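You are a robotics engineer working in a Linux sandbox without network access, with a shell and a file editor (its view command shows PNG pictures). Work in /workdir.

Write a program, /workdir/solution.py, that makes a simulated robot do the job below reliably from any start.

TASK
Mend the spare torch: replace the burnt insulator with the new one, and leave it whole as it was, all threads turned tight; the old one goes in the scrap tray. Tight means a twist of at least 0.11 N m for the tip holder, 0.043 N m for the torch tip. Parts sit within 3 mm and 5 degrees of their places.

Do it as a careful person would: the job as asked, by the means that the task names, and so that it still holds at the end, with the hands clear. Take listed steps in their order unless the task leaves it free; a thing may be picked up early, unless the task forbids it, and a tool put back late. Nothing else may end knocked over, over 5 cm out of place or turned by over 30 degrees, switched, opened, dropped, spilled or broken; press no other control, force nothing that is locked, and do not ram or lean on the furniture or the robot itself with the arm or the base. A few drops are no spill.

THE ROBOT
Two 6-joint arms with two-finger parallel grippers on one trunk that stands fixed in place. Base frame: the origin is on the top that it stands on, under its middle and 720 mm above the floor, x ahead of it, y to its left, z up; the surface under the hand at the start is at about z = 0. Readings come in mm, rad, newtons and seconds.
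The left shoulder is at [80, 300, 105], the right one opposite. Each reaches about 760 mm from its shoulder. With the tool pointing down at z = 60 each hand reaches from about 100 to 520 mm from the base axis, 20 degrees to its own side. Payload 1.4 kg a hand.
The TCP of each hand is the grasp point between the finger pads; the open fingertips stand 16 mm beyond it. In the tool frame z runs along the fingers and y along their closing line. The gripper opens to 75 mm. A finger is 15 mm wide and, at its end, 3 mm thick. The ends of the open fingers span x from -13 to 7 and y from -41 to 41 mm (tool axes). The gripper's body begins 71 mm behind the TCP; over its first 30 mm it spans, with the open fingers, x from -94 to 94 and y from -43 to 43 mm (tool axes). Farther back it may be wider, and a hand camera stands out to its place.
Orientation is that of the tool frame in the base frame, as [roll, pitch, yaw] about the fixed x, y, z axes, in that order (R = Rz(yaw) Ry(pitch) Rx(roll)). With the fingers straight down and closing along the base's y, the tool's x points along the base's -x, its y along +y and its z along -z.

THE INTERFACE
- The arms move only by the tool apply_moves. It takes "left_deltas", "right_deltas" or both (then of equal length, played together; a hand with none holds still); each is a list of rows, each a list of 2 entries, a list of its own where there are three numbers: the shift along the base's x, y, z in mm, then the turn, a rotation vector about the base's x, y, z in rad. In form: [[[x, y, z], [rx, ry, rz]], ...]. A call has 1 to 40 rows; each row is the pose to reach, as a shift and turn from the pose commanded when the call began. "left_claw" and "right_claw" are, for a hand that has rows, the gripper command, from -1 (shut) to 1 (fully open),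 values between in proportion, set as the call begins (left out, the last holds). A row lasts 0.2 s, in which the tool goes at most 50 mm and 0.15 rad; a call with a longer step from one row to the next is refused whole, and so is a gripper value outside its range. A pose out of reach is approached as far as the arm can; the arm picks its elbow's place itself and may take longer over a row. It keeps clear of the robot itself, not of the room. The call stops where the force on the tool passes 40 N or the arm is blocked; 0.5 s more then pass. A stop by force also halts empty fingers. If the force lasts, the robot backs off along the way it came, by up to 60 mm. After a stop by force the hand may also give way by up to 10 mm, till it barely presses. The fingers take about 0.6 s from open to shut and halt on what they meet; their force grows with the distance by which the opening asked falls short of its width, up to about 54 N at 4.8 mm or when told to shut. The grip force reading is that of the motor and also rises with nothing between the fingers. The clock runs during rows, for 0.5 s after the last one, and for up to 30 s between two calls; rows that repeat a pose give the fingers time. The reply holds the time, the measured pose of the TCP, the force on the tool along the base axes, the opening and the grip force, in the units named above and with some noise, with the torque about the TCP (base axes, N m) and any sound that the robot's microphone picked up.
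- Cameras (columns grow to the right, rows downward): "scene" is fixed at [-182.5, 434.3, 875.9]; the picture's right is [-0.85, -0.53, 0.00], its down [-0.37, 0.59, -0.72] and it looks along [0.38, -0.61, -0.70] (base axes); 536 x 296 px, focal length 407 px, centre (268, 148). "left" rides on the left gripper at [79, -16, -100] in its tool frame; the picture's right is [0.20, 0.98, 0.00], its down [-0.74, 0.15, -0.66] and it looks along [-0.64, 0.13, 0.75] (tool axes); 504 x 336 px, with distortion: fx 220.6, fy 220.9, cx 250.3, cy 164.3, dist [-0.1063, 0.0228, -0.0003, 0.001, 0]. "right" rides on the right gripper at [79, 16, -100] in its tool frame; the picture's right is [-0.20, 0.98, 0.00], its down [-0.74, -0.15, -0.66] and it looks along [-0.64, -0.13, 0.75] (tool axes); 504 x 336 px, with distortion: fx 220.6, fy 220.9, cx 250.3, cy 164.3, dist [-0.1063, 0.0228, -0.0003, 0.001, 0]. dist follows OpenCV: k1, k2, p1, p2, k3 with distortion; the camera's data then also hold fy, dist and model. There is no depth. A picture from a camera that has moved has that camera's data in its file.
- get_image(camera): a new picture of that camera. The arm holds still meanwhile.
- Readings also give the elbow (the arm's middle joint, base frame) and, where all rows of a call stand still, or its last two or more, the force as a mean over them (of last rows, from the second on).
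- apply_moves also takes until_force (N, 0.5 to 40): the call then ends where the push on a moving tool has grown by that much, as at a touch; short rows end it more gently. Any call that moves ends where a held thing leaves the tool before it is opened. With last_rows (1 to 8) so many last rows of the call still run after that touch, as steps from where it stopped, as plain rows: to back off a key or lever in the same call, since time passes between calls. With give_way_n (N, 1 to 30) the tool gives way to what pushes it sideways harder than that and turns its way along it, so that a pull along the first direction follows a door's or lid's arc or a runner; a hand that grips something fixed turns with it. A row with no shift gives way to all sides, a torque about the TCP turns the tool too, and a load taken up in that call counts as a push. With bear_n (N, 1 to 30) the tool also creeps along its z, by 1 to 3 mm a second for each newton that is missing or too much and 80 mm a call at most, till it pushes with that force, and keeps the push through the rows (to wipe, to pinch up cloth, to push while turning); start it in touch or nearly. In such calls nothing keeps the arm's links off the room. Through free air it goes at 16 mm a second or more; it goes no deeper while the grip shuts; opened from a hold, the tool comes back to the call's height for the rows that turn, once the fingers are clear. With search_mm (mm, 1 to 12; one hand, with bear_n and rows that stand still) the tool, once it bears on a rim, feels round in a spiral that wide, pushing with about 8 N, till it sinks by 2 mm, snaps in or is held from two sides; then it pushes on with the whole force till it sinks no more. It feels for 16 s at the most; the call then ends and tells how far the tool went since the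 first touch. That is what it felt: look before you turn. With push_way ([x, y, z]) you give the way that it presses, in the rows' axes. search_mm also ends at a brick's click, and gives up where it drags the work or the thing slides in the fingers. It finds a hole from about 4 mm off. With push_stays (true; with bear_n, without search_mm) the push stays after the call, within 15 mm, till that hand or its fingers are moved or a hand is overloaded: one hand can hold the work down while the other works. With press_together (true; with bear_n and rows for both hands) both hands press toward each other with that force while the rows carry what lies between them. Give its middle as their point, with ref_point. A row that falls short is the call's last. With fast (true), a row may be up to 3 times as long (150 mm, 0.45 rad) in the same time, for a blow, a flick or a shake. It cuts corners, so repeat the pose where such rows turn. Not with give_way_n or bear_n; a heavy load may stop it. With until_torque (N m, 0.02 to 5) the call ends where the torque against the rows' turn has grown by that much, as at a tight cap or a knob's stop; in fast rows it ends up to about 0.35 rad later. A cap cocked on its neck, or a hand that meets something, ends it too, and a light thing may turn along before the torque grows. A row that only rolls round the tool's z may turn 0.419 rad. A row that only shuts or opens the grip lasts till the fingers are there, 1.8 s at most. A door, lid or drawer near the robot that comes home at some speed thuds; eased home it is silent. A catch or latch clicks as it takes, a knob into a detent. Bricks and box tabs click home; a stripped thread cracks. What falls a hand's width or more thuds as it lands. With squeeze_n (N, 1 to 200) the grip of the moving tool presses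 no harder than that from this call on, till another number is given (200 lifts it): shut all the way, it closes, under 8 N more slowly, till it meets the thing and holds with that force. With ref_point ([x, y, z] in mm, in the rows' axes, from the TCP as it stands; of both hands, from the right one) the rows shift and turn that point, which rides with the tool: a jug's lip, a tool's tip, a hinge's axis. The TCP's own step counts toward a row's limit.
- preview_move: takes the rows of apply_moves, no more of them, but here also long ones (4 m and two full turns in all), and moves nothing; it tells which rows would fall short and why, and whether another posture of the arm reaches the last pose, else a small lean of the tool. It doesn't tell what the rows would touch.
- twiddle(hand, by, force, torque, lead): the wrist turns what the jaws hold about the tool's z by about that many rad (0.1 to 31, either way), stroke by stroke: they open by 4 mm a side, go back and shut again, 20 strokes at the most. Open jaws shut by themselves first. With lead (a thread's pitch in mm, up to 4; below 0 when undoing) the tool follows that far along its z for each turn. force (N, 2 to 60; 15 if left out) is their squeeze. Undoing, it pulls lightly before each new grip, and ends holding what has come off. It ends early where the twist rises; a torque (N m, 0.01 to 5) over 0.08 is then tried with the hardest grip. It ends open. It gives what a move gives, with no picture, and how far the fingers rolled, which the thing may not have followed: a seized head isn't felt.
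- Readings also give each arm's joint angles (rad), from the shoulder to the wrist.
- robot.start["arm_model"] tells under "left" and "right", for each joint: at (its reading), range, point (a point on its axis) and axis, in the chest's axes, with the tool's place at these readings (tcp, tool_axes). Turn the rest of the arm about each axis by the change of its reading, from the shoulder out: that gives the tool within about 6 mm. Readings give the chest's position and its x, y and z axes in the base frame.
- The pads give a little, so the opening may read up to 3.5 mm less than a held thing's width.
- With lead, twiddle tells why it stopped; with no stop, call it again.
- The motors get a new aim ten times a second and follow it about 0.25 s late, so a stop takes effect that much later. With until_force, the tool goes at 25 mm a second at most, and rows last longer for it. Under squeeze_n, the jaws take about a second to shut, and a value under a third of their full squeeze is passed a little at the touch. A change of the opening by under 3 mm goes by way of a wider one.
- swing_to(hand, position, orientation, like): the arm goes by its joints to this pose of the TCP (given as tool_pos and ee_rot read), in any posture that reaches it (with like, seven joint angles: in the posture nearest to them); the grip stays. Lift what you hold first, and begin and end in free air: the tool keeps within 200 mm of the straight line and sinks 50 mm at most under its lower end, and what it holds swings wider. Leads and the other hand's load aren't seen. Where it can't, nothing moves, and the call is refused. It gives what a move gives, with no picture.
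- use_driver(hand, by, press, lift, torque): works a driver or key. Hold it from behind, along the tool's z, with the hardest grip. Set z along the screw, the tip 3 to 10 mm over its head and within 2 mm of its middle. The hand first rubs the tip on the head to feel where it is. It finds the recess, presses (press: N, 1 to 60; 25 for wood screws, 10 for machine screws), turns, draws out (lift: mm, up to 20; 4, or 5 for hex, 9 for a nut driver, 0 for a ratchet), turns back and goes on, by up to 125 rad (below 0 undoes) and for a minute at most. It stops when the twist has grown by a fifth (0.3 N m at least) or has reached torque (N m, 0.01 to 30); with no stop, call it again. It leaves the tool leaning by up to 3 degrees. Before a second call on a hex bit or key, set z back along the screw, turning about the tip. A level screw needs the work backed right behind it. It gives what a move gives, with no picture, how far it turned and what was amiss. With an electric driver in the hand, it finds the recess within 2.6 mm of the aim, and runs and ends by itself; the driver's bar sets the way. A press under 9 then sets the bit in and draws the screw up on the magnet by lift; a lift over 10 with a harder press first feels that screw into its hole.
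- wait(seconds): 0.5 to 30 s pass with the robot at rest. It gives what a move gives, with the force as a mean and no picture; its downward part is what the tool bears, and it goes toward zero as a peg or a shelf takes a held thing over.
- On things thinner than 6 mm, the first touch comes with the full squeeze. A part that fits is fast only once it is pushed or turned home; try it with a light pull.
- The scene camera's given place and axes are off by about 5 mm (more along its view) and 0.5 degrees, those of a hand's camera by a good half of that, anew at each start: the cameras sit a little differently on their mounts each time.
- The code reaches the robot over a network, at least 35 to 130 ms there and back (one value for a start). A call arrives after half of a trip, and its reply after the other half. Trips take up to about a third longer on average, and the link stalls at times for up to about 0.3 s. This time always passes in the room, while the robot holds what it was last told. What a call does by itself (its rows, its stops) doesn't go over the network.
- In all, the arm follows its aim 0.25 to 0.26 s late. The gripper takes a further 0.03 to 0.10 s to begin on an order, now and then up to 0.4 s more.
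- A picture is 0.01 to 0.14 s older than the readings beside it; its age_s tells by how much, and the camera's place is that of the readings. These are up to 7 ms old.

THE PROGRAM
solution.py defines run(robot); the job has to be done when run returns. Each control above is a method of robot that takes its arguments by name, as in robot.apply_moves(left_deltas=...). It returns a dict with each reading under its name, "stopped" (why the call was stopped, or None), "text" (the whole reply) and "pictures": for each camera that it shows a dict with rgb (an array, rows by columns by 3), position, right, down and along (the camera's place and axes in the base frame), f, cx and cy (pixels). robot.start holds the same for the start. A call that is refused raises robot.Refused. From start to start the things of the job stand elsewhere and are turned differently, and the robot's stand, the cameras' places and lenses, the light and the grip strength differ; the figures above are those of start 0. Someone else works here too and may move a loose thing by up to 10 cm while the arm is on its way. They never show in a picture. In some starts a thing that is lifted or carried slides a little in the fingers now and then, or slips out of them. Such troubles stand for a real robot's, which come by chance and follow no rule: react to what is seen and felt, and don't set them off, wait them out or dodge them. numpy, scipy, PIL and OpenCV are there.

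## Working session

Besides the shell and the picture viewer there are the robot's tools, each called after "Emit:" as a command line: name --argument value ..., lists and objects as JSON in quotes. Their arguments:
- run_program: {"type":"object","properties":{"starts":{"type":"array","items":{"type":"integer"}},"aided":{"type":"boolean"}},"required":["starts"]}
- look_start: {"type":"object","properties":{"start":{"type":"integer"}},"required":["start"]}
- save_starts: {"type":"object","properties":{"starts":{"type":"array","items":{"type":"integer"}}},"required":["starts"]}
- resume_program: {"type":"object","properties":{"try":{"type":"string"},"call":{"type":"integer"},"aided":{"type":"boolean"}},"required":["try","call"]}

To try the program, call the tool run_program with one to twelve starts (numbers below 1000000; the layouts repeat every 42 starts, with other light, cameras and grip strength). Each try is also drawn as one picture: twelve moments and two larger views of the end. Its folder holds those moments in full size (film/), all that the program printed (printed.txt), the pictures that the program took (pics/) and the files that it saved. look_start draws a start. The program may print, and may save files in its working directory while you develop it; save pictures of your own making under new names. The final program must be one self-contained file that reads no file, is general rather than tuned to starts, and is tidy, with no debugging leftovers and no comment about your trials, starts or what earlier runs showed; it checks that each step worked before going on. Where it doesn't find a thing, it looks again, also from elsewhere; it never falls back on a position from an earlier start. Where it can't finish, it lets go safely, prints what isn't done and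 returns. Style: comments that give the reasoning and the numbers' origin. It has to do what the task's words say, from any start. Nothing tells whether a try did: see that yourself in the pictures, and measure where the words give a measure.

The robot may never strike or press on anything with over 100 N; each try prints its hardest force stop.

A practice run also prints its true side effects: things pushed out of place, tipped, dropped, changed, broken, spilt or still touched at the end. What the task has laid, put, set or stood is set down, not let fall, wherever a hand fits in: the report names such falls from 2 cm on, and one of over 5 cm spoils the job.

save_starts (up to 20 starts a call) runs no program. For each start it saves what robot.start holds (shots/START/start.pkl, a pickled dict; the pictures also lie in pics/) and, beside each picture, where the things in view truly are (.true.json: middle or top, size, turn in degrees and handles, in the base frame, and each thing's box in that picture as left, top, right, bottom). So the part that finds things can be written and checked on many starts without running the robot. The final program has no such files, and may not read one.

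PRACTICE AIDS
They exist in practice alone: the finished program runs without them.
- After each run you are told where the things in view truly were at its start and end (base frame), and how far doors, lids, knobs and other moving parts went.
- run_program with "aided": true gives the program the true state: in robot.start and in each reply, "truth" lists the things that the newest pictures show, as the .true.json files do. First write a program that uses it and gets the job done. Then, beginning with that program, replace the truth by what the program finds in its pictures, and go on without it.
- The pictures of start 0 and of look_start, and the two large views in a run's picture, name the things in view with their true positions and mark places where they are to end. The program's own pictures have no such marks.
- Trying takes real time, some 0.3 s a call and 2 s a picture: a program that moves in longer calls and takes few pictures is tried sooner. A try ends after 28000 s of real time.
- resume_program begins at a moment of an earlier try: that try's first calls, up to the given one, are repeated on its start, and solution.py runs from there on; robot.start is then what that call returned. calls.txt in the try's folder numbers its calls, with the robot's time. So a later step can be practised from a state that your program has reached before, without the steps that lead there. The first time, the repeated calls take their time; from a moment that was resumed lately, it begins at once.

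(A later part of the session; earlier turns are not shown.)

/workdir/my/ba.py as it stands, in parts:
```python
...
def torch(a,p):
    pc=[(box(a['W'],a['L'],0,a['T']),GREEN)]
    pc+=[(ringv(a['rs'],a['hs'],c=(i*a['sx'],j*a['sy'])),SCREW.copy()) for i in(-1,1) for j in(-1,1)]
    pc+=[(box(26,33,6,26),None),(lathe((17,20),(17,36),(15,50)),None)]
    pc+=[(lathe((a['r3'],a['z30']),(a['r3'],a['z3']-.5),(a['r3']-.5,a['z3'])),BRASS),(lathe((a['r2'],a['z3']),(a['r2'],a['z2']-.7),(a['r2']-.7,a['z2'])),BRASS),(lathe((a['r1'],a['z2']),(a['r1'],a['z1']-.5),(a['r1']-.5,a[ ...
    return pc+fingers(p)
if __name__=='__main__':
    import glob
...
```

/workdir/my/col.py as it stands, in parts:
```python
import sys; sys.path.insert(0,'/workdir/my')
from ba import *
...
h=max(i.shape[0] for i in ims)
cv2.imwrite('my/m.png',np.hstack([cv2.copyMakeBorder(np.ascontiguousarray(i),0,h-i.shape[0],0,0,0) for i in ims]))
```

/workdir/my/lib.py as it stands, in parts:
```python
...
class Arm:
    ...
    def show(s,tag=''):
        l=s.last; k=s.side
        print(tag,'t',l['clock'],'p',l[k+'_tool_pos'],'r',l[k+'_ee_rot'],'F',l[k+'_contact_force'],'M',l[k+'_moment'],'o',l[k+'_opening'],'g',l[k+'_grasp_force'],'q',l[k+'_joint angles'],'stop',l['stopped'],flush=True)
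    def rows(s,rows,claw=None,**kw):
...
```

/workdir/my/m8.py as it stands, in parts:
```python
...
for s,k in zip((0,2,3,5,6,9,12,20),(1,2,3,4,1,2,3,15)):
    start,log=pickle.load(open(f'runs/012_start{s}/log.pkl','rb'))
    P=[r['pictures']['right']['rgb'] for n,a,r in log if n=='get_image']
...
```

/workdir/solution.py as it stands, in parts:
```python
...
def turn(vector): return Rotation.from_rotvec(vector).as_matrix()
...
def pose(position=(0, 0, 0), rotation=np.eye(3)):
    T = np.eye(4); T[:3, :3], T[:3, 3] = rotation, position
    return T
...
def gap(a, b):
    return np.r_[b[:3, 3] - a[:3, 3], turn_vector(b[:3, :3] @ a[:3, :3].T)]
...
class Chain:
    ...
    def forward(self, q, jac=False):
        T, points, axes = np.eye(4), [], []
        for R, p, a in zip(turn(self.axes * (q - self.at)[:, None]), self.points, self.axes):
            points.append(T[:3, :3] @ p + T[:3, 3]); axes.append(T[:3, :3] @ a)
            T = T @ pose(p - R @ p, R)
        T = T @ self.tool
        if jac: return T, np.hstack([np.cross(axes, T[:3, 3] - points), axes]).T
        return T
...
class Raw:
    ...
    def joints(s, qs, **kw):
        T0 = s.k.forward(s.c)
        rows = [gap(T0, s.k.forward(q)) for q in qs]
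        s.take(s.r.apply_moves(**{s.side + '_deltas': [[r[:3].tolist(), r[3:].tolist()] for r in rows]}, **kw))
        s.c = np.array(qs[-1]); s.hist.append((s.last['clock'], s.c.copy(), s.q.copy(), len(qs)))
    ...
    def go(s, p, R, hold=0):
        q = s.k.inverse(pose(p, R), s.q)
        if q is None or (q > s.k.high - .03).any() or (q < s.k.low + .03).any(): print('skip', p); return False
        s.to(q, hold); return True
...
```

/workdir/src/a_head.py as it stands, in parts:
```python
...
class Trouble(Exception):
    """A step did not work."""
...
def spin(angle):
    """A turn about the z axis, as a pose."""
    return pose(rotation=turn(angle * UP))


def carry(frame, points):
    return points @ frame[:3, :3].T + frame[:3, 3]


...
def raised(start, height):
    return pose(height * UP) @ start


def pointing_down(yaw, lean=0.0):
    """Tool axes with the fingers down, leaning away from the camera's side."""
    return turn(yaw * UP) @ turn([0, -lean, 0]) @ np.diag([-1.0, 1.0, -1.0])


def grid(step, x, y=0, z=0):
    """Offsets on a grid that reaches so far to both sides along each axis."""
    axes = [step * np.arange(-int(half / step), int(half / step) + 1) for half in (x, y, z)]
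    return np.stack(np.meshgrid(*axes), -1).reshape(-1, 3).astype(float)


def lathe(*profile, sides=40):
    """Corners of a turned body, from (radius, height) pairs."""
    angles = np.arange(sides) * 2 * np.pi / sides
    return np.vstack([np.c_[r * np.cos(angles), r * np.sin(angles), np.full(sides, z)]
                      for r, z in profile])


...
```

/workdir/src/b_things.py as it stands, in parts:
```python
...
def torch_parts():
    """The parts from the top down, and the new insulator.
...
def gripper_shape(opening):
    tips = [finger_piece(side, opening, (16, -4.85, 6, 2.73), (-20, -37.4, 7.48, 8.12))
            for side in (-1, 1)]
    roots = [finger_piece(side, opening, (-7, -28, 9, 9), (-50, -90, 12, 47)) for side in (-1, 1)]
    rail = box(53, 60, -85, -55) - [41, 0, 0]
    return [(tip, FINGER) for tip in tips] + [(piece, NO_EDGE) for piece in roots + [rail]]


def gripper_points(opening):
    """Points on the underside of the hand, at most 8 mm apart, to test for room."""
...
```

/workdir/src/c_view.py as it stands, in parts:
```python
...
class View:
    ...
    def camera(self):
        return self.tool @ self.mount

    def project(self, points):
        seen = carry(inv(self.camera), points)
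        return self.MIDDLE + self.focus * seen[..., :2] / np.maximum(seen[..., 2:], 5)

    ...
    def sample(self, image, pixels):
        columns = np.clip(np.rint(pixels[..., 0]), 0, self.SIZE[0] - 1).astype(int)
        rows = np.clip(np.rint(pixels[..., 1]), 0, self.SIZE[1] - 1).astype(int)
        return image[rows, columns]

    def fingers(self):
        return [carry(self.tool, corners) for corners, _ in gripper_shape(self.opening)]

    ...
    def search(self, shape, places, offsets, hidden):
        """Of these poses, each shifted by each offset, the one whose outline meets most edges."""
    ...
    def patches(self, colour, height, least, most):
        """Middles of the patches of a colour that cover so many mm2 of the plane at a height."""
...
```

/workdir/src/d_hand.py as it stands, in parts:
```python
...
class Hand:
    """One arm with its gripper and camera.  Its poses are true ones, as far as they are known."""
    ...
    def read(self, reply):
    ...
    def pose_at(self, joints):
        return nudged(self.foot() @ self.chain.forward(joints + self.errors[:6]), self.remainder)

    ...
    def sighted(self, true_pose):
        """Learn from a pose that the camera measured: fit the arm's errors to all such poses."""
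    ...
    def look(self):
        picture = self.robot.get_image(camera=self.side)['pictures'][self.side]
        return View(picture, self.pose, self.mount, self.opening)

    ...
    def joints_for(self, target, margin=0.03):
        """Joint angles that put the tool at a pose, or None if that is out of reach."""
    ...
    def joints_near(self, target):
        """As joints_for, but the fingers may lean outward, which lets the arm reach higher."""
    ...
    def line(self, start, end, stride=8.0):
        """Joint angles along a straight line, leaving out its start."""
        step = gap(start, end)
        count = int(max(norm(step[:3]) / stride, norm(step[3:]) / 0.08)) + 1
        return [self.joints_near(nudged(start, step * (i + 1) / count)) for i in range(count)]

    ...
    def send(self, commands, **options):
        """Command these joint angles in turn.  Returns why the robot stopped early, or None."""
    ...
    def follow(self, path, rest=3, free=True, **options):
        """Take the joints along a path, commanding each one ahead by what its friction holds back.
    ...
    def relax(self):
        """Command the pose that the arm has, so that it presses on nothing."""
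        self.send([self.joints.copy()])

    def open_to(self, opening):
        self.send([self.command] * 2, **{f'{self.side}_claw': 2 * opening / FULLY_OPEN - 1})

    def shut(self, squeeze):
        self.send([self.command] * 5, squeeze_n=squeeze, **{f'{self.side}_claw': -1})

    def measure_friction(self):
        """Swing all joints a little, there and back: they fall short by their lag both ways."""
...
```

```bash
cd /workdir/src; cat > e_bench.py <<'E'
# ------------------------------------------------------------------------------------ the bench

class Bench:
    """What is known of the things on the bench and of the room between them."""

    CELL, CORNER, CELLS = 3.0, np.array([-120.0, -600.0]), (240, 380)
    LEVELS = (8, 16, 24, 32, 42, 54, 68, 84, 100, 120, 140, 165, 190, 215)
    UNSEEN = 400.0

    def __init__(self, parts):
        self.parts, self.torch, self.tray = parts, None, None
        self.heights = np.full(self.CELLS, self.UNSEEN, np.float32)
        self.cells = self.CORNER + self.CELL * np.moveaxis(np.indices(self.CELLS), 0, 2)

    def seat(self, height):
        return pose(self.torch[:3, 3] + height * UP)

    def on_torch(self, part):
        return part.place is not None and norm(part.place[:2, 3] - self.torch[:2, 3]) < 4

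    def bodies(self, but=None):
        """Corners of the stem and of the parts that stand or lie about."""
        return [carry(self.torch, STEM)] + [carry(part.place, part.corners) for part in self.parts
                                            if part.place is not None and part is not but]

    def carve(self, view):
        """A ray that ends on bare bench shows that all it passes over is lower than the ray."""
        bare = cv2.morphologyEx((view.bench & view.valid).astype(np.uint8), cv2.MORPH_OPEN,
                                np.ones((3, 3), np.uint8))
        lens = np.array([[view.focus, 0, view.MIDDLE[0]], [0, view.focus, view.MIDDLE[1]], [0, 0, 1]])
        to_camera = inv(view.camera)[:3]
        depth = self.cells @ to_camera[2, :2] + to_camera[2, 3]
        for level in self.LEVELS:
            plane = np.c_[to_camera[:, [1, 0]] * self.CELL, to_camera @ [*self.CORNER, level, 1]]
            passed = cv2.warpPerspective(bare, lens @ plane, self.CELLS[::-1],
                                         flags=cv2.WARP_INVERSE_MAP | cv2.INTER_NEAREST) > 0
            passed &= depth + level * to_camera[2, 2] > 20
            self.heights[passed] = np.minimum(self.heights[passed],
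                                              level if level > self.LEVELS[0] else 0)

    def footprint(self, corners):
        cells = np.rint((corners[:, :2] - self.CORNER) / self.CELL).astype(np.int32)
        return cv2.fillConvexPoly(np.zeros(self.CELLS, np.uint8),
                                  cv2.convexHull(cells[:, ::-1].copy()), 1) > 0

    def forget(self, corners):
        """A known thing stands, or stood, here: the carved relief need not show it."""
        outline = self.footprint(corners).astype(np.uint8)
        self.heights[cv2.dilate(outline, disc(12 / self.CELL)) > 0] = 0

    def relief(self, without=()):
        """Heights of all that is in the way: the carved relief, with the known things drawn in."""
        heights = self.heights.copy()
        # The torch hides the bench close behind it from most places, but nothing tall is there.
        near = norm(self.cells - self.torch[:2, 3], axis=2) < 85
        heights[near] = np.minimum(heights[near], 28)
        things = [lathe((TRUNK_RADIUS, 0), (TRUNK_RADIUS, self.UNSEEN))]
        things += [carry(self.torch, corners) for corners, _ in TORCH_BASE]
        if 'stem' not in without:
            things += [carry(self.torch, lathe((radius, top))) for radius, top in
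                       ((10.8, 62), (6.8, 91), (3.9, STEM_TOP))]
        things += [carry(part.place, part.corners) for part in self.parts
                   if part.place is not None and part not in without]
        if self.tray is not None:
            heights[self.footprint(carry(self.tray, TRAY[0][0]))] = 28
            heights[self.footprint(carry(self.tray, box(48, 38, 0, 0)))] = 0
        for corners in things:
            inside = self.footprint(corners)
            heights[inside] = np.maximum(heights[inside], corners[:, 2].max())
        return heights


def disc(radius):
    size = 2 * int(round(radius)) + 1
    return cv2.getStructuringElement(cv2.MORPH_ELLIPSE, (size, size))


class Room:
    """Tells how far a cloud of points stays from a relief."""

    MARGINS = (3, 6, 9, 15)

    def __init__(self, relief):
        self.grown = [cv2.dilate(np.where(relief > 0, relief + margin, -np.inf).astype(np.float32),
                                 disc(margin / Bench.CELL)) for margin in self.MARGINS]

    def clearance(self, points):
        cells = np.rint((points[:, :2] - Bench.CORNER) / Bench.CELL).astype(int)
        rows, columns = np.clip(cells, 0, np.subtract(Bench.CELLS, 1)).T
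        kept = 0
        for margin, heights in zip(self.MARGINS, self.grown):
            if (points[:, 2] < heights[rows, columns]).any():
                break
            kept = margin
        return kept


E
cat > f_job.py <<'E'
# -------------------------------------------------------------------------------------- the job

def level(place, height=0.0):
    """A pose set upright at a height."""
    return pose([*place[:2, 3], height]) @ spin(np.arctan2(place[1, 0], place[0, 0]))


def holding(part, lean):
    """Pose of an upright part in the tool frame, when the fingers take it leaning so much."""
    axes = pointing_down(0, lean)
    return inv(pose(part.pinch * UP - axes @ PINCH_POINT, axes))


def tool_for(place, yaw, hold):
    """The tool pose that has a held part upright at a place, with the hand turned to a yaw."""
    return pose(place[:3, 3]) @ spin(yaw) @ inv(hold)


class Job:
    def __init__(self, robot):
        self.robot = robot
        self.right, self.left = Hand(robot, 'right'), Hand(robot, 'left')
        self.nozzle, self.holder, self.diffuser, self.burnt, self.new = parts = torch_parts()
        self.bench = Bench(parts)

    # Looking.

    def hidden(self, hand, view, but=None):
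        bodies = view.fingers()
        if hand.part and hand.part is not but:
            bodies.append(carry(view.tool @ hand.hold, hand.part.corners))
        return bodies

    def calibrate_camera(self, hand):
        """The camera sits some mm off its given place: find where, from the fingertips in sight."""
        view, shape = hand.look(), gripper_shape(hand.opening)
        offsets = grid(1.5, 9, 9, 9) @ view.camera[:3, :3].T
        rough = view.search(shape, [view.tool], offsets, [])
        fit = view.fit(shape, rough, rough, [5, 5, 5, 0, 0, 0], [], (3, 2, 2, 1.5, 1.5, 1.5))
        note('mount', (inv(fit.pose) @ view.camera)[:3, 3], fit.share, fit.count)  #DEV
        if fit.share > 0.7:
            hand.mount = inv(fit.pose) @ view.camera
        return fit.share > 0.7

    def find_plate(self, view):
        """Fit of the torch's base plate anywhere in a picture."""
        shape = TORCH_BASE + [(lathe((15, 50), (15, 138)), NO_EDGE)]
        best = Fit(None, 0, 0)
        for middle in view.patches(GREEN, 8, 3000, 25000):
            turns = [pose(middle) @ spin(yaw) for yaw in np.arange(0, np.pi, np.pi / 24)]
            rough = view.search(shape, turns, grid(3, 33, 33), view.fingers())
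            fit = view.fit(shape, rough, rough, [8, 8, 8, .07, .07, .07], view.fingers(),
                           (8, 6, 5, 4, 3, 2, 2, 1.5, 1.5))
            note('plate?', middle, fit.pose[:3, 3], fit.share, fit.count)  #DEV
            if fit.count > 150 and fit.share > max(best.share, 0.65):
                best = fit
        return best

    def observe(self, hand):
        """Take a picture, and learn from it where the hand is and what room there is."""
        view, bench = hand.look(), self.bench
        if hand.sightings:
            hidden = self.hidden(hand, view) + bench.bodies()
            about = pose(view.tool[:3, 3])
            fit = view.fit(TORCH_BASE, bench.torch, about, [2, 2, 2, .012, .012, .012], hidden)
            if fit.share < 0.65 and fit.count > 120:
                rough = view.search(TORCH_BASE, [bench.torch], grid(2, 16, 16, 4), hidden)
                fit = view.fit(TORCH_BASE, rough, about, [5, 5, 5, .03, .03, .03], hidden,
                               (6, 4, 3, 2, 1.5, 1.5))
        else:
            fit = self.find_plate(view)
            if fit.pose is not None and bench.torch is None:
                bench.torch = level(fit.pose)
                bench.forget(carry(bench.torch, TORCH_BASE[0][0]))
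                for part in self.nozzle, self.holder, self.diffuser, self.burnt:
                    part.place = bench.seat(part.seat)
            elif fit.pose is not None and fit.pose[:3, 0] @ bench.torch[:3, 0] < 0:
                fit = fit._replace(pose=fit.pose @ spin(np.pi))     # it looks alike both ways
        view.sure = fit.share > 0.65 and fit.count > 120
        if view.sure:
            before = view.tool  #DEV
            view.tool = bench.torch @ inv(fit.pose) @ view.tool
            hand.sighted(view.tool)
            note('  seen', gap(before, view.tool) * [1, 1, 1, 57, 57, 57], fit.share, fit.count, 'at', view.tool[:3, 3] - bench.torch[:3, 3])  #DEV
        else:  #DEV
            note('  plate not seen', fit.share, fit.count)  #DEV
        if len(hand.sightings) > 1:
            bench.carve(view)
        return view

    def find_tray(self, hand, view):
        hidden = self.hidden(hand, view) + self.bench.bodies()
        for middle in view.patches(YELLOW, 14, 2500, 40000):
            turns = [pose(middle) @ spin(yaw) for yaw in np.arange(0, np.pi, np.pi / 18)]
            rough = view.search(TRAY, turns, grid(4, 44, 44), hidden)
            fit = view.fit(TRAY, rough, rough, [6, 6, 2, 0, 0, .15], hidden, (6, 4, 3, 2.5, 2.5))
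            note('tray?', fit.pose[:3, 3] - self.bench.torch[:3, 3], fit.share, fit.count)  #DEV
            if fit.share > 0.5 and fit.count > 50:
                self.bench.tray = level(fit.pose)
                self.bench.forget(carry(self.bench.tray, TRAY[0][0]))
                return True
        return False

    def stands_alone(self, view, part, place):
        """Whether bare bench shows round a part; the pictures on the leaflet fail this."""
        points, normals, _ = view.outline(part.shape[:1], place)
        return view.sample(view.bench, view.project(points) + 4 * normals).mean() > 0.3

    def locate(self, hand, view, part, near, reach):
        """Look for a part standing within reach of a place, and note where it is."""
        hidden = self.hidden(hand, view) + self.bench.bodies(but=part)
        rough = view.search(part.shape, [near], grid(1.5, reach, reach), hidden)
        fit = view.fit(part.shape, rough, rough, [3, 3, 1.5, 0, 0, 0], hidden, (3, 2, 1.5, 1.5))
        note('  locate', part.name, fit.pose[:3, 3] - self.bench.torch[:3, 3], fit.share, fit.count)  #DEV
        if fit.share < 0.55 or fit.count < 15 or not self.stands_alone(view, part, fit.pose):
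            return False
        part.place = fit.pose
        self.bench.forget(carry(part.place, part.corners))
        return True

    def find_new_insulator(self, hand, view):
        return any(self.locate(hand, view, self.new, pose(middle), 12)
                   for middle in view.patches(RED, 8, 100, 1800))

    def lookout(self, hand, bearing):
        """Hold the hand high and close to its shoulder, its camera looking out over the bench."""
        bearing *= 1 if hand is self.right else -1
        place = hand.shoulder + turn(bearing * UP) @ [150, 0, 190]
        hand.follow([hand.joints_near(pose(place, pointing_down(bearing, 0.2)))])

    def draw_back(self, hand):
        self.lookout(hand, hand.bearing(hand.pose[:3, 3]) * (1 if hand is self.right else -1))

    def wake(self, hand):
        """Learn a hand's friction and its camera's place."""
        self.lookout(hand, -0.5)
        hand.measure_friction()
        note('lag', hand.lag * 1000)  #DEV
        for bearing in (-0.5, -0.9, 0.0, 0.5):
            self.lookout(hand, bearing)
            if self.calibrate_camera(hand):
                return
        raise Trouble(f'the {hand.side} camera does not show the fingertips')

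    def survey(self):
        """Find the torch, the tray and the new insulator."""
        bench = self.bench
        for hand in self.left, self.right:
            self.draw_back(hand)
            self.lookout(hand, -0.7)
        for hand in self.right, self.left:
            self.wake(hand)
            for bearings in (0.7, 1.2, 0.95, 0.4, -0.1, -0.6), (0.1, 0.55, 0.85, 1.3):
                for bearing in bearings:
                    self.lookout(hand, bearing)
                    view = self.observe(hand)
                    if len(hand.sightings) > 1 and bench.tray is None:
                        self.find_tray(hand, view)
                    if len(hand.sightings) > 1 and self.new.place is None:
                        self.find_new_insulator(hand, view)
                if bench.tray is not None and self.new.place is not None:
                    if hand is self.left:
                        self.lookout(hand, -0.7)
                    return
            self.lookout(hand, -0.7)
        raise Trouble('the torch, the scrap tray or the new insulator was not found')

    # Planning.

    @staticmethod
    def load(hand, opening=None):
        """Points of the hand and of what it holds, in the tool frame."""
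        points = gripper_points(hand.opening if opening is None else opening)
        return np.vstack([points, carry(hand.hold, hand.part.corners[::4])]) if hand.part else points

    def room(self, part, place):
        """The room for handling a part at a place.  What it sits on there is not in the way."""
        if norm(place[:2, 3] - self.bench.torch[:2, 3]) > 4:
            return Room(self.bench.relief(without=[part]))
        return Room(self.bench.relief(['stem', part, *filter(self.bench.on_torch, self.bench.parts)]))

    def yaws(self, hand, part, hold, place, rise, room):
        """Yaws at which the hand can have a part at a place and rise from it; the best first."""
        points, found = gripper_points(part.width + 16), []
        for swing in np.arange(-1.8, 1.81, 0.15):
            yaw = hand.bearing(place[:3, 3]) + swing
            low = tool_for(place, yaw, hold)
            clearance = min(room.clearance(carry(raised(low, height), points))
                            for height in (0, rise / 2, rise))
            if clearance and all(hand.joints_for(raised(low, height), 0.05) is not None
                                 for height in (0, rise)):
                found.append((clearance - 4 * abs(swing), yaw))
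        return sorted(found, reverse=True)

    def rise(self, part, place):
        """How far a part must go straight up from a place to come clear."""
        if norm(place[:2, 3] - self.bench.torch[:2, 3]) > 4:
            return 30.0
        top = self.holder.seat + self.holder.height if part is self.nozzle else STEM_TOP
        return top + 4 - place[2, 3]

    def plan_hold(self, hand, part, goal):
        """How to hold a part, and at what yaw to take it, so that it can also be put at a goal."""
        ends = [(place, self.rise(part, place), self.room(part, place))
                for place in (part.place, goal)]
        plans = []
        for lean in np.arange(0, 0.61, 0.1):
            hold = holding(part, lean)
            there, back = (self.yaws(hand, part, hold, *end) for end in ends)
            if there and back:
                plans.append((min(there[0][0], back[0][0]) - 20 * lean, lean, there[0][1]))
            if plans and max(plans)[0] > max(Room.MARGINS) - 20 * (lean + 0.1):
                break
        if not plans:
            raise Trouble(f'the {hand.side} hand has no way to move the {part.name}')
        _, lean, yaw = max(plans)
        note('plan', part.name, max(plans), 'swing', yaw - hand.bearing(part.place[:3, 3]))  #DEV
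        return holding(part, lean), yaw

    def travel(self, hand, target):
        """Go up, across and down to a pose, as low as there is room for."""
        room, points, here = Room(self.bench.relief()), self.load(hand), hand.pose
        best = -1, None
        for height in np.r_[0, np.arange(max(here[2, 3], target[2, 3]) + 10, 235, 20)]:
            ends = [raised(end, max(height - end[2, 3], 0)) for end in (here, target)]
            try:
                first, last = (hand.joints_near(end) for end in ends)
            except Trouble:
                break
            count = int(np.abs(last - first).max() / 0.06) + 1
            across = [first + (last - first) * i / count for i in range(count + 1)]
            clearance = min(room.clearance(carry(hand.pose_at(joints), points)) for joints in across)
            if clearance > best[0]:
                best = clearance, ends, across
            if clearance >= 9:
                break
        clearance, ends, across = best
        note('travel', target[:3, 3] - self.bench.torch[:3, 3], 'clear', clearance, 'at', ends[1][2, 3])  #DEV
        if clearance <= 0:
            raise Trouble(f'the {hand.side} hand has no free way to {target[:3, 3].round()}')
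        up = hand.line(here, ends[0], 20) + across[:1] * 2
        hand.follow(up + across + across[-1:] * 2 + hand.line(ends[1], target, 20))

    def parking_place(self, hand, part):
        """A bare spot near the torch, well away from all else, to stand a part on."""
        bench = self.bench
        relief = bench.relief(without=[part])
        to_any, to_tall = (Bench.CELL * cv2.distanceTransform((relief <= height).astype(np.uint8),
                                                              cv2.DIST_L2, 5) for height in (0, 35))
        radius = norm(bench.cells - hand.shoulder[:2], axis=2)
        from_new = norm(bench.cells - self.new.place[:2, 3], axis=2)
        score = (np.minimum(to_any, 55) + np.minimum(to_tall, 125) + np.minimum(from_new, 125)
                 - 0.15 * norm(bench.cells - bench.torch[:2, 3], axis=2))
        score[(radius < 140) | (radius > 330) | (to_any < 30)] = -np.inf
        if score.max() == -np.inf:
            raise Trouble(f'there is no room to stand the {part.name}')
        spot = np.unravel_index(score.argmax(), score.shape)
        note('park', part.name, bench.cells[spot], to_any[spot], to_tall[spot], from_new[spot])  #DEV
        return pose([*bench.cells[spot], 0])

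    # Handling.

    def check_hold(self, hand, view):
        """Make sure that the part is still in the fingers, and see how it sits in them."""
        part = hand.part
        if hand.opening < part.width - 6:
            hand.part = None
            raise Trouble(f'the {part.name} is not in the fingers')
        hidden = view.fingers()
        about = view.tool @ pose(PINCH_POINT)
        fit = view.fit(part.shape, view.tool @ hand.hold, about, [1, 0, 1, 0, .02, 0], hidden)
        note('  held', part.name, gap(hand.hold, inv(view.tool) @ fit.pose) * [1, 1, 1, 57, 57, 57], fit.share, fit.count, 'opening', hand.opening)  #DEV

    def line_up(self, hand, part, yaw, hold):
        """Bring the open fingers round a part, looking again until they are right."""
        for _ in range(5):
            hand.go(tool_for(part.place, yaw, hold), within=1.0)
            view = self.observe(hand)
            if not self.bench.on_torch(part) and not self.locate(hand, view, part, part.place, 6):
                return False
            error = gap(hand.pose, tool_for(part.place, yaw, hold))
            note('  off by', error * [1, 1, 1, 57, 57, 57])  #DEV
            if norm(error[:2]) < 1.8 and abs(error[2]) < 1.3 and norm(error[3:5]) < 0.02:
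                return True
        return False

    def grasp(self, hand, part, yaw):
        place = pose(part.place[:3, 3]) @ spin(yaw)
        hand.shut(part.squeeze)
        hand.relax()
        note('  shut', hand.opening, hand.reply[hand.side + '_grasp_force'])  #DEV
        if abs(hand.opening - part.width + 1) > 3:
            raise Trouble(f'the fingers did not get hold of the {part.name}')
        # The pads centre the part between them.
        hold = inv(hand.pose) @ place
        lean = np.arctan2(hold[0, 2], -hold[2, 2])
        hand.part, part.place = part, None
        hand.hold = pose(hold[:3, 3] * [1, 0, 1], pointing_down(0, -lean).T)

    def hover(self, part, low):
        """The pose over a grip at which the fingertips are above all that stands there."""
        on_torch = self.bench.on_torch(part)
        top = max(part.place[2, 3] + part.height, STEM_TOP if on_torch else 30)
        return raised(low, top + 28 - low[2, 3])

    def approach(self, hand, part, goal):
        """Get the open fingers round a part.  Returns the yaw and the hold that they are set for."""
        for _ in range(4):
            hold, yaw = self.plan_hold(hand, part, goal)
            planned = part.place
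            hand.open_to(part.width + 16)
            self.travel(hand, self.hover(part, tool_for(planned, yaw, hold)))
            view = self.observe(hand)
            if not self.bench.on_torch(part):
                if not self.locate(hand, view, part, planned, 18):
                    raise Trouble(f'the {part.name} is not where it was')
                if norm(gap(planned, part.place)[:2]) > 10:
                    continue
            hand.go(self.hover(part, tool_for(part.place, yaw, hold)), tries=1)
            if self.line_up(hand, part, yaw, hold):
                return yaw, hold
            hand.go(self.hover(part, hand.pose), tries=1)
        raise Trouble(f'the fingers could not be set round the {part.name}')

    def take(self, hand, part, goal):
        note('TAKE', part.name)  #DEV
        yaw, _ = self.approach(hand, part, goal)
        rise = self.rise(part, part.place)
        self.grasp(hand, part, yaw)
        self.check_hold(hand, self.observe(hand))  #DEV
        hand.follow(hand.line(hand.pose, raised(hand.pose, rise + 4), 5))
        self.check_hold(hand, self.observe(hand))

    def bring(self, hand, place):
        """Carry the held part to just over a place.  Returns the yaw for putting it there."""
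        part = hand.part
        rise = self.rise(part, place)
        yaws = self.yaws(hand, part, hand.hold, place, rise, self.room(part, place))
        if not yaws:
            raise Trouble(f'the {hand.side} hand has no way to put the {part.name} down')
        yaw = yaws[0][1]
        self.travel(hand, tool_for(raised(place, rise + 8), yaw, hand.hold))
        self.check_hold(hand, self.observe(hand))
        return yaw

    def release(self, hand):
        part = hand.part
        hand.relax()
        part.place, hand.part = pose((hand.pose @ hand.hold)[:3, 3]), None
        hand.open_to(part.width + 16)
        return part

    def set_down(self, hand, place):
        note('SET DOWN', hand.part.name)  #DEV
        yaw = self.bring(hand, place)
        hand.go(tool_for(raised(place, 6), yaw, hand.hold))
        # Aiming 5 mm into the bench makes the touch certain, and the soft arm presses only 4 N.
        hand.follow(hand.line(hand.pose, tool_for(raised(place, -5), yaw, hand.hold), 2), free=False)
        note('  foot at', (hand.pose @ hand.hold)[:3, 3] - place[:3, 3], hand.reply[hand.side + '_contact_force'])  #DEV
        part = self.release(hand)
        part.place[2, 3] = place[2, 3]
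        hand.go(self.hover(part, hand.pose), tries=1)
        return self.locate(hand, self.observe(hand), part, part.place, 6)

    def put_on(self, hand):
        part, bench = hand.part, self.bench
        note('PUT ON', part.name)  #DEV
        yaw = self.bring(hand, bench.seat(part.seat))
        for height in part.seat + self.rise(part, bench.seat(part.seat)), part.rim + 3:
            for _ in range(4):
                hand.go(tool_for(bench.seat(height), yaw, hand.hold), within=0.7)
                self.check_hold(hand, self.observe(hand))
                error = gap(hand.pose, tool_for(bench.seat(height), yaw, hand.hold))
                note('  off by', error * [1, 1, 1, 57, 57, 57])  #DEV
                if norm(error[:2]) < 0.9:
                    break
        down = hand.chain.forward(hand.joints)[:3, :3] @ hand.pose[:3, :3].T @ -UP
        hand.send([hand.command] * 3, bear_n=8, search_mm=3, push_way=down.tolist())
        note('  pushed', extra(hand.reply), (hand.pose @ hand.hold)[:3, 3] - bench.torch[:3, 3])  #DEV
        self.check_hold(hand, self.observe(hand))
        note('  now', (hand.pose @ hand.hold)[:3, 3] - bench.torch[:3, 3])  #DEV

    def let_go_on_torch(self, hand):
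        part = self.release(hand)
        part.place = self.bench.seat(part.seat)
        hand.go(self.hover(part, hand.pose), tries=1)
        self.height_on_torch(hand, self.observe(hand), part)

    def height_on_torch(self, hand, view, part):
        """Height of a part's foot on the torch."""
        hidden = self.hidden(hand, view, but=part)
        rough = view.search(part.shape, [self.bench.seat(part.seat + 4)], grid(1, 0, 0, 6), hidden)
        fit = view.fit(part.shape, rough, rough, [.4, .4, 3, 0, 0, 0], hidden, (3, 2, 1.5, 1.5))
        note('  height', part.name, fit.pose[:3, 3] - self.bench.torch[:3, 3], fit.share, fit.count)  #DEV
        return fit.pose[2, 3]

    def arc(self, hand, angle, climb=0.0):
        """Joint angles that turn the hand about the torch's axis."""
        axis, here, count = self.bench.seat(0), hand.pose, int(abs(angle) / 0.11) + 1
        return [hand.joints_near(raised(axis @ spin(angle * i / count) @ inv(axis) @ here,
                                        climb * i / count)) for i in range(1, count + 1)]

    def wind_back(self, hand, part, yaw):
        """With the fingers open round a part on the torch, turn to a yaw and line up there."""
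        here = np.arctan2(-hand.pose[0, 1], hand.pose[1, 1])
        bearing = hand.bearing(self.bench.torch[:3, 3])
        here = bearing + (here - bearing + np.pi) % (2 * np.pi) - np.pi
        hand.follow(self.arc(hand, yaw - here))
        if not self.line_up(hand, part, yaw, holding(part, 0)):
            raise Trouble(f'the fingers could not be set round the {part.name}')

    def unscrew(self, hand, part):
        note('UNSCREW')  #DEV
        bearing = hand.bearing(self.bench.torch[:3, 3])
        hand.open_to(part.width + 16)
        self.travel(hand, self.hover(part, tool_for(part.place, bearing, holding(part, 0))))
        self.observe(hand)
        self.line_up(hand, part, bearing, holding(part, 0))
        for stroke in range(10):
            self.wind_back(hand, part, bearing - np.pi / 2)
            part.place = self.bench.seat(self.height_on_torch(hand, self.observe(hand), part))
            hand.shut(part.squeeze)
            hand.relax()
            note('  shut', hand.opening, hand.moment)  #DEV
            hand.follow(self.arc(hand, np.pi, 0.5), free=False)
            note('  turned', hand.opening, hand.moment, hand.reply['right_contact_force'], hand.pose[:3, 3] - self.bench.torch[:3, 3], extra(hand.reply))  #DEV
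            hand.relax()
            hand.open_to(part.width + 16)

    def mend(self):
        hand, bench = self.right, self.bench
        self.survey()
        for part in self.nozzle, self.holder, self.diffuser:
            if part is self.holder:
                self.unscrew(hand, part)
            self.take(hand, part, self.parking_place(hand, part))
            self.set_down(hand, self.parking_place(hand, part))
        self.take(hand, self.burnt, raised(bench.tray, TRAY_FLOOR))
        self.set_down(hand, raised(bench.tray, TRAY_FLOOR))
        for part in self.new, self.diffuser, self.holder:
            self.take(hand, part, bench.seat(part.seat))
            self.put_on(hand)
            self.let_go_on_torch(hand)


def run(robot):
    job = Job(robot)
    try:
        job.mend()
    except Trouble as trouble:
        print('Not done:', trouble)
E
cat > z_dev.py <<'E'


# ---- development harness
import pickle, traceback, os, json
np.set_printoptions(linewidth=200, precision=2, suppress=True)
DEV = None
def note(*a):
    print(f'[{len(DEV.log):4d}]', *[f'{x:.2f}' if isinstance(x, (float, np.floating)) else (np.array(x) if isinstance(x, tuple) else x) for x in a], flush=True)
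def extra(r):
    return [l for l in r['text'].split('\n') if not l.startswith(('left_', 'right_', 'chest', 'clock', 'truth'))]
def pack(r):
    r = dict(r)
    if r.get('pictures'):
        r['pictures'] = {k: {**p, 'rgb': cv2.imencode('.png', np.asarray(p['rgb']))[1]} for k, p in r['pictures'].items()}
    return r
def unpack(r):
    r = dict(r)
    if r.get('pictures'):
        r['pictures'] = {k: {**p, 'rgb': cv2.imdecode(p['rgb'], 1)} for k, p in r['pictures'].items()}
    return r
class EndOfLog(BaseException): pass
class Dev:
    def __init__(s, robot, replay=None):
        s._r = robot; s.log = []; s.old = []
        s.Refused = robot.Refused if robot else type('Refused', (Exception,), {})
        if replay:
            start, old = pickle.load(open(f'/workdir/{replay[0]}/log.pkl', 'rb'))
            s.start, s.old = unpack(start), old[:replay[1]]
        else: s.start = robot.start
    def __getattr__(s, n):
        def g(**k):
            if len(s.log) < len(s.old):
                name, _, r = s.old[len(s.log)]
                if name != n: raise EndOfLog(f'replay differs at {len(s.log)}: {name} / {n}')
                r = unpack(r)
            elif s._r is None: raise EndOfLog('end of log')
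            else: r = getattr(s._r, n)(**k)
            s.log.append((n, k, pack(r)))
            if n == 'get_image' and r.get('truth'):
                print('         truth', '; '.join(f"{t['name']} {t['centre']}" + (f" tilt {t['tilt']}" if t.get('tilt') else '') for t in r['truth'] if 'centre' in t and t['name'] not in ('leaflet', 'scrap tray')))
            if 'heard' in r.get('text', ''): print('         ', [l for l in extra(r) if 'heard' in l])
            return r
        return g
_run = run
def run(robot, replay=None):
    global DEV
    DEV = Dev(robot, replay or REPLAY)
    try: _run(DEV)
    except EndOfLog as e: print(e)
    except Exception: print(traceback.format_exc())
    finally:
        if robot: pickle.dump((pack(DEV.start), DEV.log), open('log.pkl', 'wb'))
E
cd /workdir; cat > build.py <<'E'
import sys,glob,re
# build.py final | dev [run folder, calls]
mode=sys.argv[1]
src=''.join(open(f).read() for f in sorted(glob.glob('/workdir/src/[a-y]_*.py')))
if mode=='final':
    src=''.join(l for l in src.splitlines(True) if not l.rstrip().endswith('#DEV'))
    out=sys.argv[2] if len(sys.argv)>2 else '/workdir/solution.py'
else:
    src+=open('/workdir/src/z_dev.py').read()+'REPLAY = %r\n'%((sys.argv[2],int(sys.argv[3])) if len(sys.argv)>3 else None,)
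    open('/workdir/my/devsol.py','w').write(src)
    out='/workdir/solution.py' if mode=='dev' else None
if out: open(out,'w').write(src)
compile(src,'s','exec'); print(len(src.splitlines()),'lines')
E
python build.py dev; cat > my/t1.py <<'E'
import sys; sys.path.insert(0,'/workdir/my')
from devsol import *
import devsol, time
class R: pass
for s in (0,2,3,5,6,9,12,20):
    start,log=pickle.load(open(f'runs/012_start{s}/log.pkl','rb'))
    r=R(); r.start=start; r.log=[]; devsol.DEV=r
    job=Job(r); h=job.right; print('START',s,[(t['name'],t['centre']) for t in start['truth'] if 'centre' in t]); k=0; t0=time.time()
    for n,a,rep in log:
        if n=='apply_moves': h.read(rep)
        else:
            r.get_image=lambda camera,rep=rep:rep
            if k==0: job.calibrate_camera(h)
            else:
                v=job.observe(h)
                if k<4 and h.sightings: job.find_tray(h,v); job.find_new_insulator(h,v)
            k+=1
    print(job.bench.torch[:3,3],time.time()-t0)
    if s==5:
        cv2.imwrite('my/m.png',cv2.applyColorMap(np.clip(np.sqrt(job.bench.relief())*13,0,255).astype(np.uint8)[::-1,::-1],cv2.COLORMAP_TURBO).repeat(2,0).repeat(2,1))
E
python my/t1.py > my/t1.txt 2>&1; head -70 my/t1.txt; grep -c seen my/t1.txt; grep -E "mount|not seen" my/t1.txt
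```

```text
1185 lines
START 0 [('new insulator', [201.0, -18.0, 6.0]), ('torch nozzle', [215.0, -155.0, 94.0]), ('leaflet', [532.0, -235.0, 133.0]), ('scrap tray', [299.0, -83.0, 14.0])]
[   0] mount [ 79.3   13.13 -99.91] 0.98 116
[   0] plate? [ 566.41 -409.23    0.  ] [ 559.63 -402.9     1.21] 0.50 111
[   0] plate? [ 205.53 -176.45    0.  ] [ 208.5  -173.97   -4.5 ] 0.97 254
[   0]   seen [-9.39 -9.23  0.85  2.81 -2.83 -0.07] 0.97 254 at [-33.09 -49.96 186.05]
[   0] tray? [81.46 81.1  -2.95] 0.75 109
[   0]   locate new insulator [-23.72 136.71  -0.59] 0.83 60
[   0]   seen [-6.97 -8.19 -1.39 -0.5   0.27  0.11] 0.93 258 at [-118.21   -3.5   185.01]
[   0] tray? [100.06  88.91   1.61] 0.68 77
[   0]   locate new insulator [-23.19 137.25   0.15] 0.90 41
[   0]   seen [ 0.95 -0.31 -0.17 -0.01 -0.22  0.07] 0.96 296 at [-35.   -16.73 171.46]
[   0] tray? [79.7  78.86 -0.85] 0.75 137
[   0]   locate new insulator [-23.84 136.85  -0.56] 0.90 59
[   0]   seen [-0.09 -0.4  -0.15  0.01  0.05  0.02] 0.96 320 at [-14.5    5.12 156.7 ]
[   0]   seen [ 1.27  0.45 -0.94  0.17 -0.08 -0.45] 1.00 241 at [ -9.36   8.2  155.29]
[   0]   seen [-1.13  1.03 -0.42  0.05  0.17  0.12] 0.90 225 at [ -7.3   13.86 158.98]
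[   0]   seen [ 0.24 -0.44  0.49 -0.15  0.05  0.32] 0.99 258 at [-13.34   7.75 155.9 ]
[   0]   seen [-0.38 -0.41  1.15 -0.19  0.1   0.08] 0.94 287 at [ -9.39  13.87 159.77]
[   0]   seen [ 0.39 -0.13 -0.07  0.14  0.15  0.03] 0.96 327 at [ -6.8   11.2  156.46]
[   0]   seen [-0.38  0.51 -0.01  0.07  0.1  -0.01] 0.98 284 at [  2.03  14.27 160.9 ]
[   0]   seen [ 1.09 -1.06 -0.53 -0.24 -0.06 -0.4 ] 0.96 323 at [ -6.54   6.9  156.66]
[   0]   plate not seen 0.84 79
[   0]   seen [-1.01  0.64  0.37  0.1  -0.08  0.28] 0.95 292 at [ -9.33  12.01 156.75]
[   0]   seen [ 0.02 -0.1  -0.15  0.04 -0.2  -0.07] 0.95 366 at [ -8.63  12.14 123.32]
[   0]   seen [ 0.03 -0.64  0.16 -0.01  0.03  0.02] 0.94 399 at [-7.99 12.69 88.31]
[   0]   seen [ 0.02  0.19 -0.01  0.04 -0.03  0.01] 0.94 381 at [ -9.24  11.02 113.13]
[   0]   seen [ 0.37 -0.47 -0.09 -0.09  0.06 -0.1 ] 0.95 297 at [ -7.99  11.96 157.94]
[   0]   plate not seen 0.90 20
[   0]   plate not seen 0.94 66
[ 208.5  -173.97    0.  ] 2.3711097240448
START 2 [('new insulator', [229.0, 47.0, 6.0]), ('torch nozzle', [215.0, -105.0, 94.0]), ('leaflet', [560.0, -157.0, 133.0]), ('scrap tray', [128.0, 2.0, 14.0])]
[   0] mount [  79.31   16.14 -105.27] 1.00 109
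[   0] plate? [ 579.79 -324.76    0.  ] [ 577.59 -318.44   -0.16] 0.85 34
[   0] plate? [ 211.89 -106.41    0.  ] [ 214.29 -102.52    1.47] 0.99 222
[   0]   seen [-0.01  0.72 -1.04 -0.22 -0.   -0.  ] 0.99 222 at [ -29.91 -111.67  185.56]
[   0] tray? [-88.97 110.88  -4.69] 0.80 246
[   0]   locate new insulator [ 11.59 153.79   0.17] 0.89 46
[   0]   seen [ 0.12 -3.28 -0.14 -0.4  -0.01 -0.05] 0.97 195 at [-99.54 -58.74 187.  ]
[   0] tray? [-88.35 109.59  -2.37] 0.80 132
[   0]   locate new insulator [ 12.29 153.96   0.51] 0.94 31
[   0]   seen [-0.82  0.23 -0.56  0.16  0.06  0.37] 0.99 255 at [-24.61 -30.82 172.2 ]
[   0] tray? [-89.21 109.1   -3.25] 0.88 232
[   0]   seen [ 0.13 -0.19 -0.09 -0.   -0.06 -0.06] 0.99 283 at [ -6.62  -6.98 157.89]
[   0]   seen [ 0.83  0.78 -0.82  0.13 -0.07 -0.25] 0.97 291 at [ -3.    -4.21 157.04]
[   0]   seen [-0.39  0.01 -0.25 -0.1   0.15  0.04] 1.00 277 at [  1.21   1.19 157.42]
[   0]   seen [-0.07  0.56  0.53  0.03  0.11  0.36] 0.96 296 at [ -3.82  -3.71 157.23]
[   0]   seen [-0.1  -0.65  0.47 -0.13 -0.03 -0.07] 1.00 267 at [ -1.73   0.37 159.02]
[   0]   seen [ 0.97 -0.26  0.36  0.25  0.   -0.01] 0.99 315 at [ -3.44  -2.45 158.78]
[   0]   seen [-0.05 -0.42 -0.29 -0.2   0.11  0.06] 1.00 284 at [  1.42   3.13 159.44]
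[   0]   seen [ 0.7  -0.38  0.15  0.11 -0.34 -0.4 ] 0.98 318 at [ -0.41  -5.18 157.96]
[   0]   plate not seen 1.00 73
[   0]   seen [-1.28 -0.5  -0.05  0.03 -0.01 -0.05] 1.00 278 at [ -1.93  -5.64 157.81]
[   0]   seen [ 0.39  0.35  0.14 -0.01 -0.09  0.04] 0.99 321 at [ -0.14  -3.21 124.88]
[   0]   seen [ 0.31  0.51 -0.04 -0.09  0.18  0.  ] 0.99 353 at [ 0.8  -2.29 90.34]
[   0]   seen [ 0.32  0.27 -0.27  0.07 -0.08 -0.11] 0.99 324 at [ -0.75  -4.18 115.6 ]
[   0]   seen [-0.51 -0.72 -0.11 -0.   -0.    0.07] 1.00 278 at [ -0.31  -3.63 158.05]
[   0]   plate not seen 0.00 0
[   0]   plate not seen 0.00 0
[ 214.29 -102.52    0.  ] 2.4089417457580566
START 3 [('new insulator', [120.0, -74.0, 6.0]), ('torch nozzle', [215.0, -155.0, 94.0]), ('scrap tray', [270.0, 85.0, 14.0]), ('leaflet', [524.0, -80.0, 133.0])]
[   0] mount [ 77.75  16.94 -99.16] 0.91 115
[   0] plate? [ 212.36 -158.45    0.  ] [ 215.14 -155.97    0.51] 0.99 254
[   0]   seen [-4.07  2.01 -0.58 -0.62 -1.25  0.01] 0.99 254 at [-33.71 -56.41 186.12]
[   0] tray? [ 70.93 241.34  -1.02] 0.73 60
[   0]   locate new insulator [-90.69  87.23  -1.39] 0.78 82
[   0]   seen [ 3.07  1.37 -0.96 -0.33 -0.24 -0.01] 0.98 261 at [-102.05    1.24  186.15]
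[   0] tray? [ 72.09 245.09  -3.1 ] 0.89 114
[   0]   locate new insulator [-90.35  86.76  -0.46] 0.76 59
[   0]   seen [ 0.11 -0.08  0.36  0.    0.2   0.24] 1.00 277 at [-31.48 -20.75 170.41]
[   0]   locate new insulator [-90.7   87.19  -1.27] 0.82 79
152
[   0] mount [ 79.3   13.13 -99.91] 0.98 116
[   0]   plate not seen 0.84 79
[   0]   plate not seen 0.90 20
[   0]   plate not seen 0.94 66
[   0] mount [  79.31   16.14 -105.27] 1.00 109
[   0]   plate not seen 1.00 73
[   0]   plate not seen 0.00 0
[   0]   plate not seen 0.00 0
[   0] mount [ 77.75  16.94 -99.16] 0.91 115
[   0]   plate not seen 1.00 72
[   0]   plate not seen 1.00 25
[   0]   plate not seen 0.93 70
[   0] mount [ 77.4   14.34 -96.11] 1.00 120
[   0]   plate not seen 1.00 60
[   0]   plate not seen 0.00 0
[   0]   plate not seen 0.00 0
[   0] mount [ 80.84  17.6  -98.82] 1.00 114
[   0]   plate not seen 0.99 111
[   0]   plate not seen 0.00 0
[   0]   plate not seen 0.00 0
[   0] mount [ 79.61  14.5  -99.86] 0.97 115
[   0]   plate not seen 0.00 0
[   0]   plate not seen 0.73 33
[   0] mount [ 74.    15.95 -94.93] 1.00 122
[   0]   plate not seen 0.98 107
[   0]   plate not seen 0.00 0
[   0]   plate not seen 0.70 20
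[   0] mount [  79.78   16.79 -103.07] 1.00 110
[   0]   plate not seen 0.98 112
[   0]   plate not seen 0.74 23
[   0]   plate not seen 1.00 19
```

View /workdir/my/m.png

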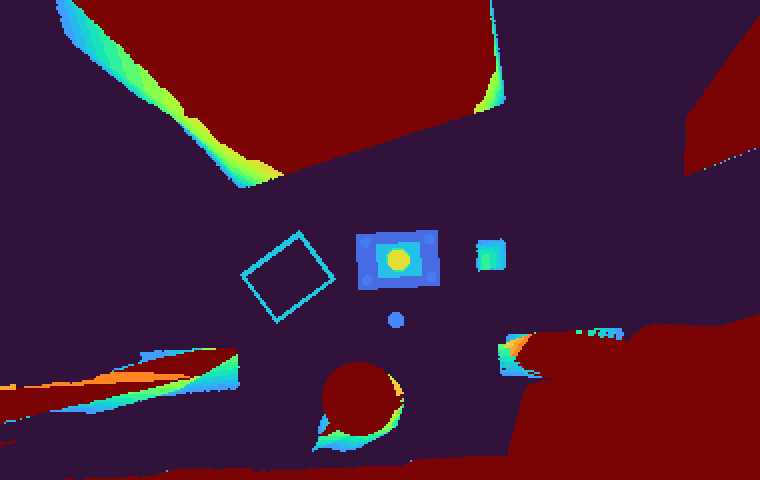

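```bash
cd /workdir; wc -l src/*
```

```text
   86 src/a_head.py
   97 src/b_things.py
  178 src/c_view.py
  223 src/d_hand.py
   97 src/e_bench.py
  451 src/f_job.py
   52 src/z_dev.py
 1184 total
```

Emit:
run_program --starts '[5]' --aided true

```text
start 5: the program ran to its end; ended at 38 s after 23 calls; force stops 0; side effects: none; picture: runs/014_start5/film.png
truly, at the start (base frame, mm): new insulator middle [125.0, -48.0, 6.0], turned 66.0 degrees; torch nozzle middle [215.0, -55.0, 94.0], turned -90.0 degrees; scrap tray top [195.0, 105.0, 4.0], turned -56.0 degrees; scrap tray middle [195.0, 105.0, 14.0], turned -56.0 degrees; leaflet middle [483.0, 3.0, 133.0], turned -75.0 degrees
truly, at the end (base frame, mm): new insulator middle [125.0, -48.0, 6.0], turned 66.0 degrees; torch nozzle middle [215.0, -55.0, 94.0], turned -90.0 degrees; scrap tray middle [195.0, 105.0, 14.0], turned -56.0 degrees
[   8] lag [ 5.49  7.01 15.38 12.75 13.8   7.07]
         truth new insulator [125.0, -48.0, 6.0]; torch nozzle [215.0, -55.0, 94.0]
[  10] mount [ 77.38  14.34 -96.1 ] 0.99 120
         truth new insulator [125.0, -48.0, 6.0]; torch nozzle [215.0, -55.0, 94.0]
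[  12] plate? [ 543.55 -102.51    0.  ] [ 544.  -112.1    0.7] 0.89 47
[  12] plate? [205.86 -67.7    0.  ] [210.12 -59.69  -2.43] 0.99 189
[  12]   seen [-2.39 -4.11 -1.16  1.22 -0.71 -0.01] 0.99 189 at [ -36.62 -148.72  189.44]
         truth new insulator [125.0, -48.0, 6.0]; torch nozzle [215.0, -55.0, 94.0]
[  14]   seen [-0.15 -4.08 -0.3  -0.83 -0.12 -0.26] 0.96 169 at [ -96.4  -105.82  188.93]
[  14] tray? [-26.66 164.82  -3.63] 0.93 105
[  14]   locate new insulator [-89.57   4.32  -0.31] 0.66 56
         truth new insulator [125.0, -48.0, 6.0]; torch tip [215.0, -55.0, 123.0]; torch nozzle [215.0, -55.0, 94.0]
[  16]   seen [-1.05  0.51 -0.22  0.19  0.15  0.53] 0.98 163 at [ -62.81 -118.39  188.88]
         truth new insulator [125.0, -48.0, 6.0]; torch tip [215.0, -55.0, 123.0]; torch nozzle [215.0, -55.0, 94.0]
[  18]   seen [ 1.16  0.7   0.8   0.1  -0.35 -0.1 ] 0.99 256 at [ -12.05 -180.5   190.53]
         truth new insulator [125.0, -48.0, 6.0]; torch nozzle [215.0, -55.0, 94.0]
[  20]   plate not seen 0.91 23
         truth new insulator [125.0, -48.0, 6.0]; torch nozzle [215.0, -55.0, 94.0]
[  22]   plate not seen 0.00 0
[  22] park nozzle [ 333. -285.] 115.73 125.87 312.83
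[  22] TAKE nozzle
[  22] plan nozzle [-0.    0.3   1.01] swing -0.00
[  23] travel [ -1.57  -2.51 166.  ] clear 0 at 166.00
Not done: the right hand has no free way to [209. -62. 166.]
```

```bash
cd /workdir; cat > my/rp.py <<'E'
"""offline replay: from rp import *; job=replay('runs/014_start5',22)"""
import sys,io,contextlib; sys.path.insert(0,'/workdir/my')
import devsol
from devsol import *
VIEWS={}
def replay(folder,n=10**6,quiet=True):
    jobs=[]; init=Job.__init__; look=Hand.look
    def i2(s,r): init(s,r); jobs.append(s)
    def l2(s):
        v=look(s); VIEWS[len(devsol.DEV.log)]=v
        for k in sorted(VIEWS)[:-40]: del VIEWS[k]
        return v
    Job.__init__=i2; Hand.look=l2; VIEWS.clear()
    with contextlib.redirect_stdout(io.StringIO()) if quiet else contextlib.nullcontext(): devsol.run(None,(folder,n))
    Job.__init__=init; Hand.look=look
    return jobs[0]
def relief(job,pts=None):
    im=cv2.applyColorMap(np.clip(np.sqrt(job.bench.relief())*13,0,255).astype(np.uint8),cv2.COLORMAP_TURBO)
    if pts is not None:
        c=np.rint((pts[:,:2]-Bench.CORNER)/Bench.CELL).astype(int); im[np.clip(c[:,0],0,239),np.clip(c[:,1],0,379)]=255
    return im[::-1,::-1].repeat(2,0).repeat(2,1)
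def shot(v,box=None,sc=4,label='',which=None,gain=1.0):
    im=np.clip(v.image*gain,0,255).astype(np.uint8)[...,::-1]
    D=v.drawn if which is None else [v.drawn[i] for i in which]
    if box is None: box=(190,60,400,260)
    x0,y0,x1,y1=box; im=cv2.resize(im[y0:y1,x0:x1],None,fx=sc,fy=sc,interpolation=cv2.INTER_CUBIC)
    for uv,met in D:
        for p,m in zip(uv,met):
            q=((p-[x0,y0]+.5)*sc).astype(int); cv2.circle(im,(int(q[0]),int(q[1])),1 if sc>3 else 0,(0,255,0) if m else (0,0,255),-1)
    im=im[::-1,::-1].copy(); cv2.putText(im,str(label),(4,16),0,.55,(0,255,255)); return im
def tile(ims,cols,out='/workdir/my/m.png'):
    h=max(i.shape[0] for i in ims); w=max(i.shape[1] for i in ims)
    ims=[cv2.copyMakeBorder(np.ascontiguousarray(i),0,h-i.shape[0],0,w-i.shape[1],0) for i in ims]
    while len(ims)%cols: ims.append(ims[0]*0)
    cv2.imwrite(out,np.vstack([np.hstack(ims[i:i+cols]) for i in range(0,len(ims),cols)]))
if __name__=='__main__':
    replay(sys.argv[1],int(sys.argv[2]) if len(sys.argv)>2 else 10**6,quiet=False)
E
python - <<'E'
import sys; sys.path.insert(0,'my')
from rp import *
job=replay('runs/014_start5'); h=job.right
T=tool_for(job.nozzle.place,1.01,holding(job.nozzle,.3))
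tile([relief(job,np.vstack([carry(h.pose,job.load(h)),carry(T,job.load(h))]))],1)
E
```

```text
(no output)
```

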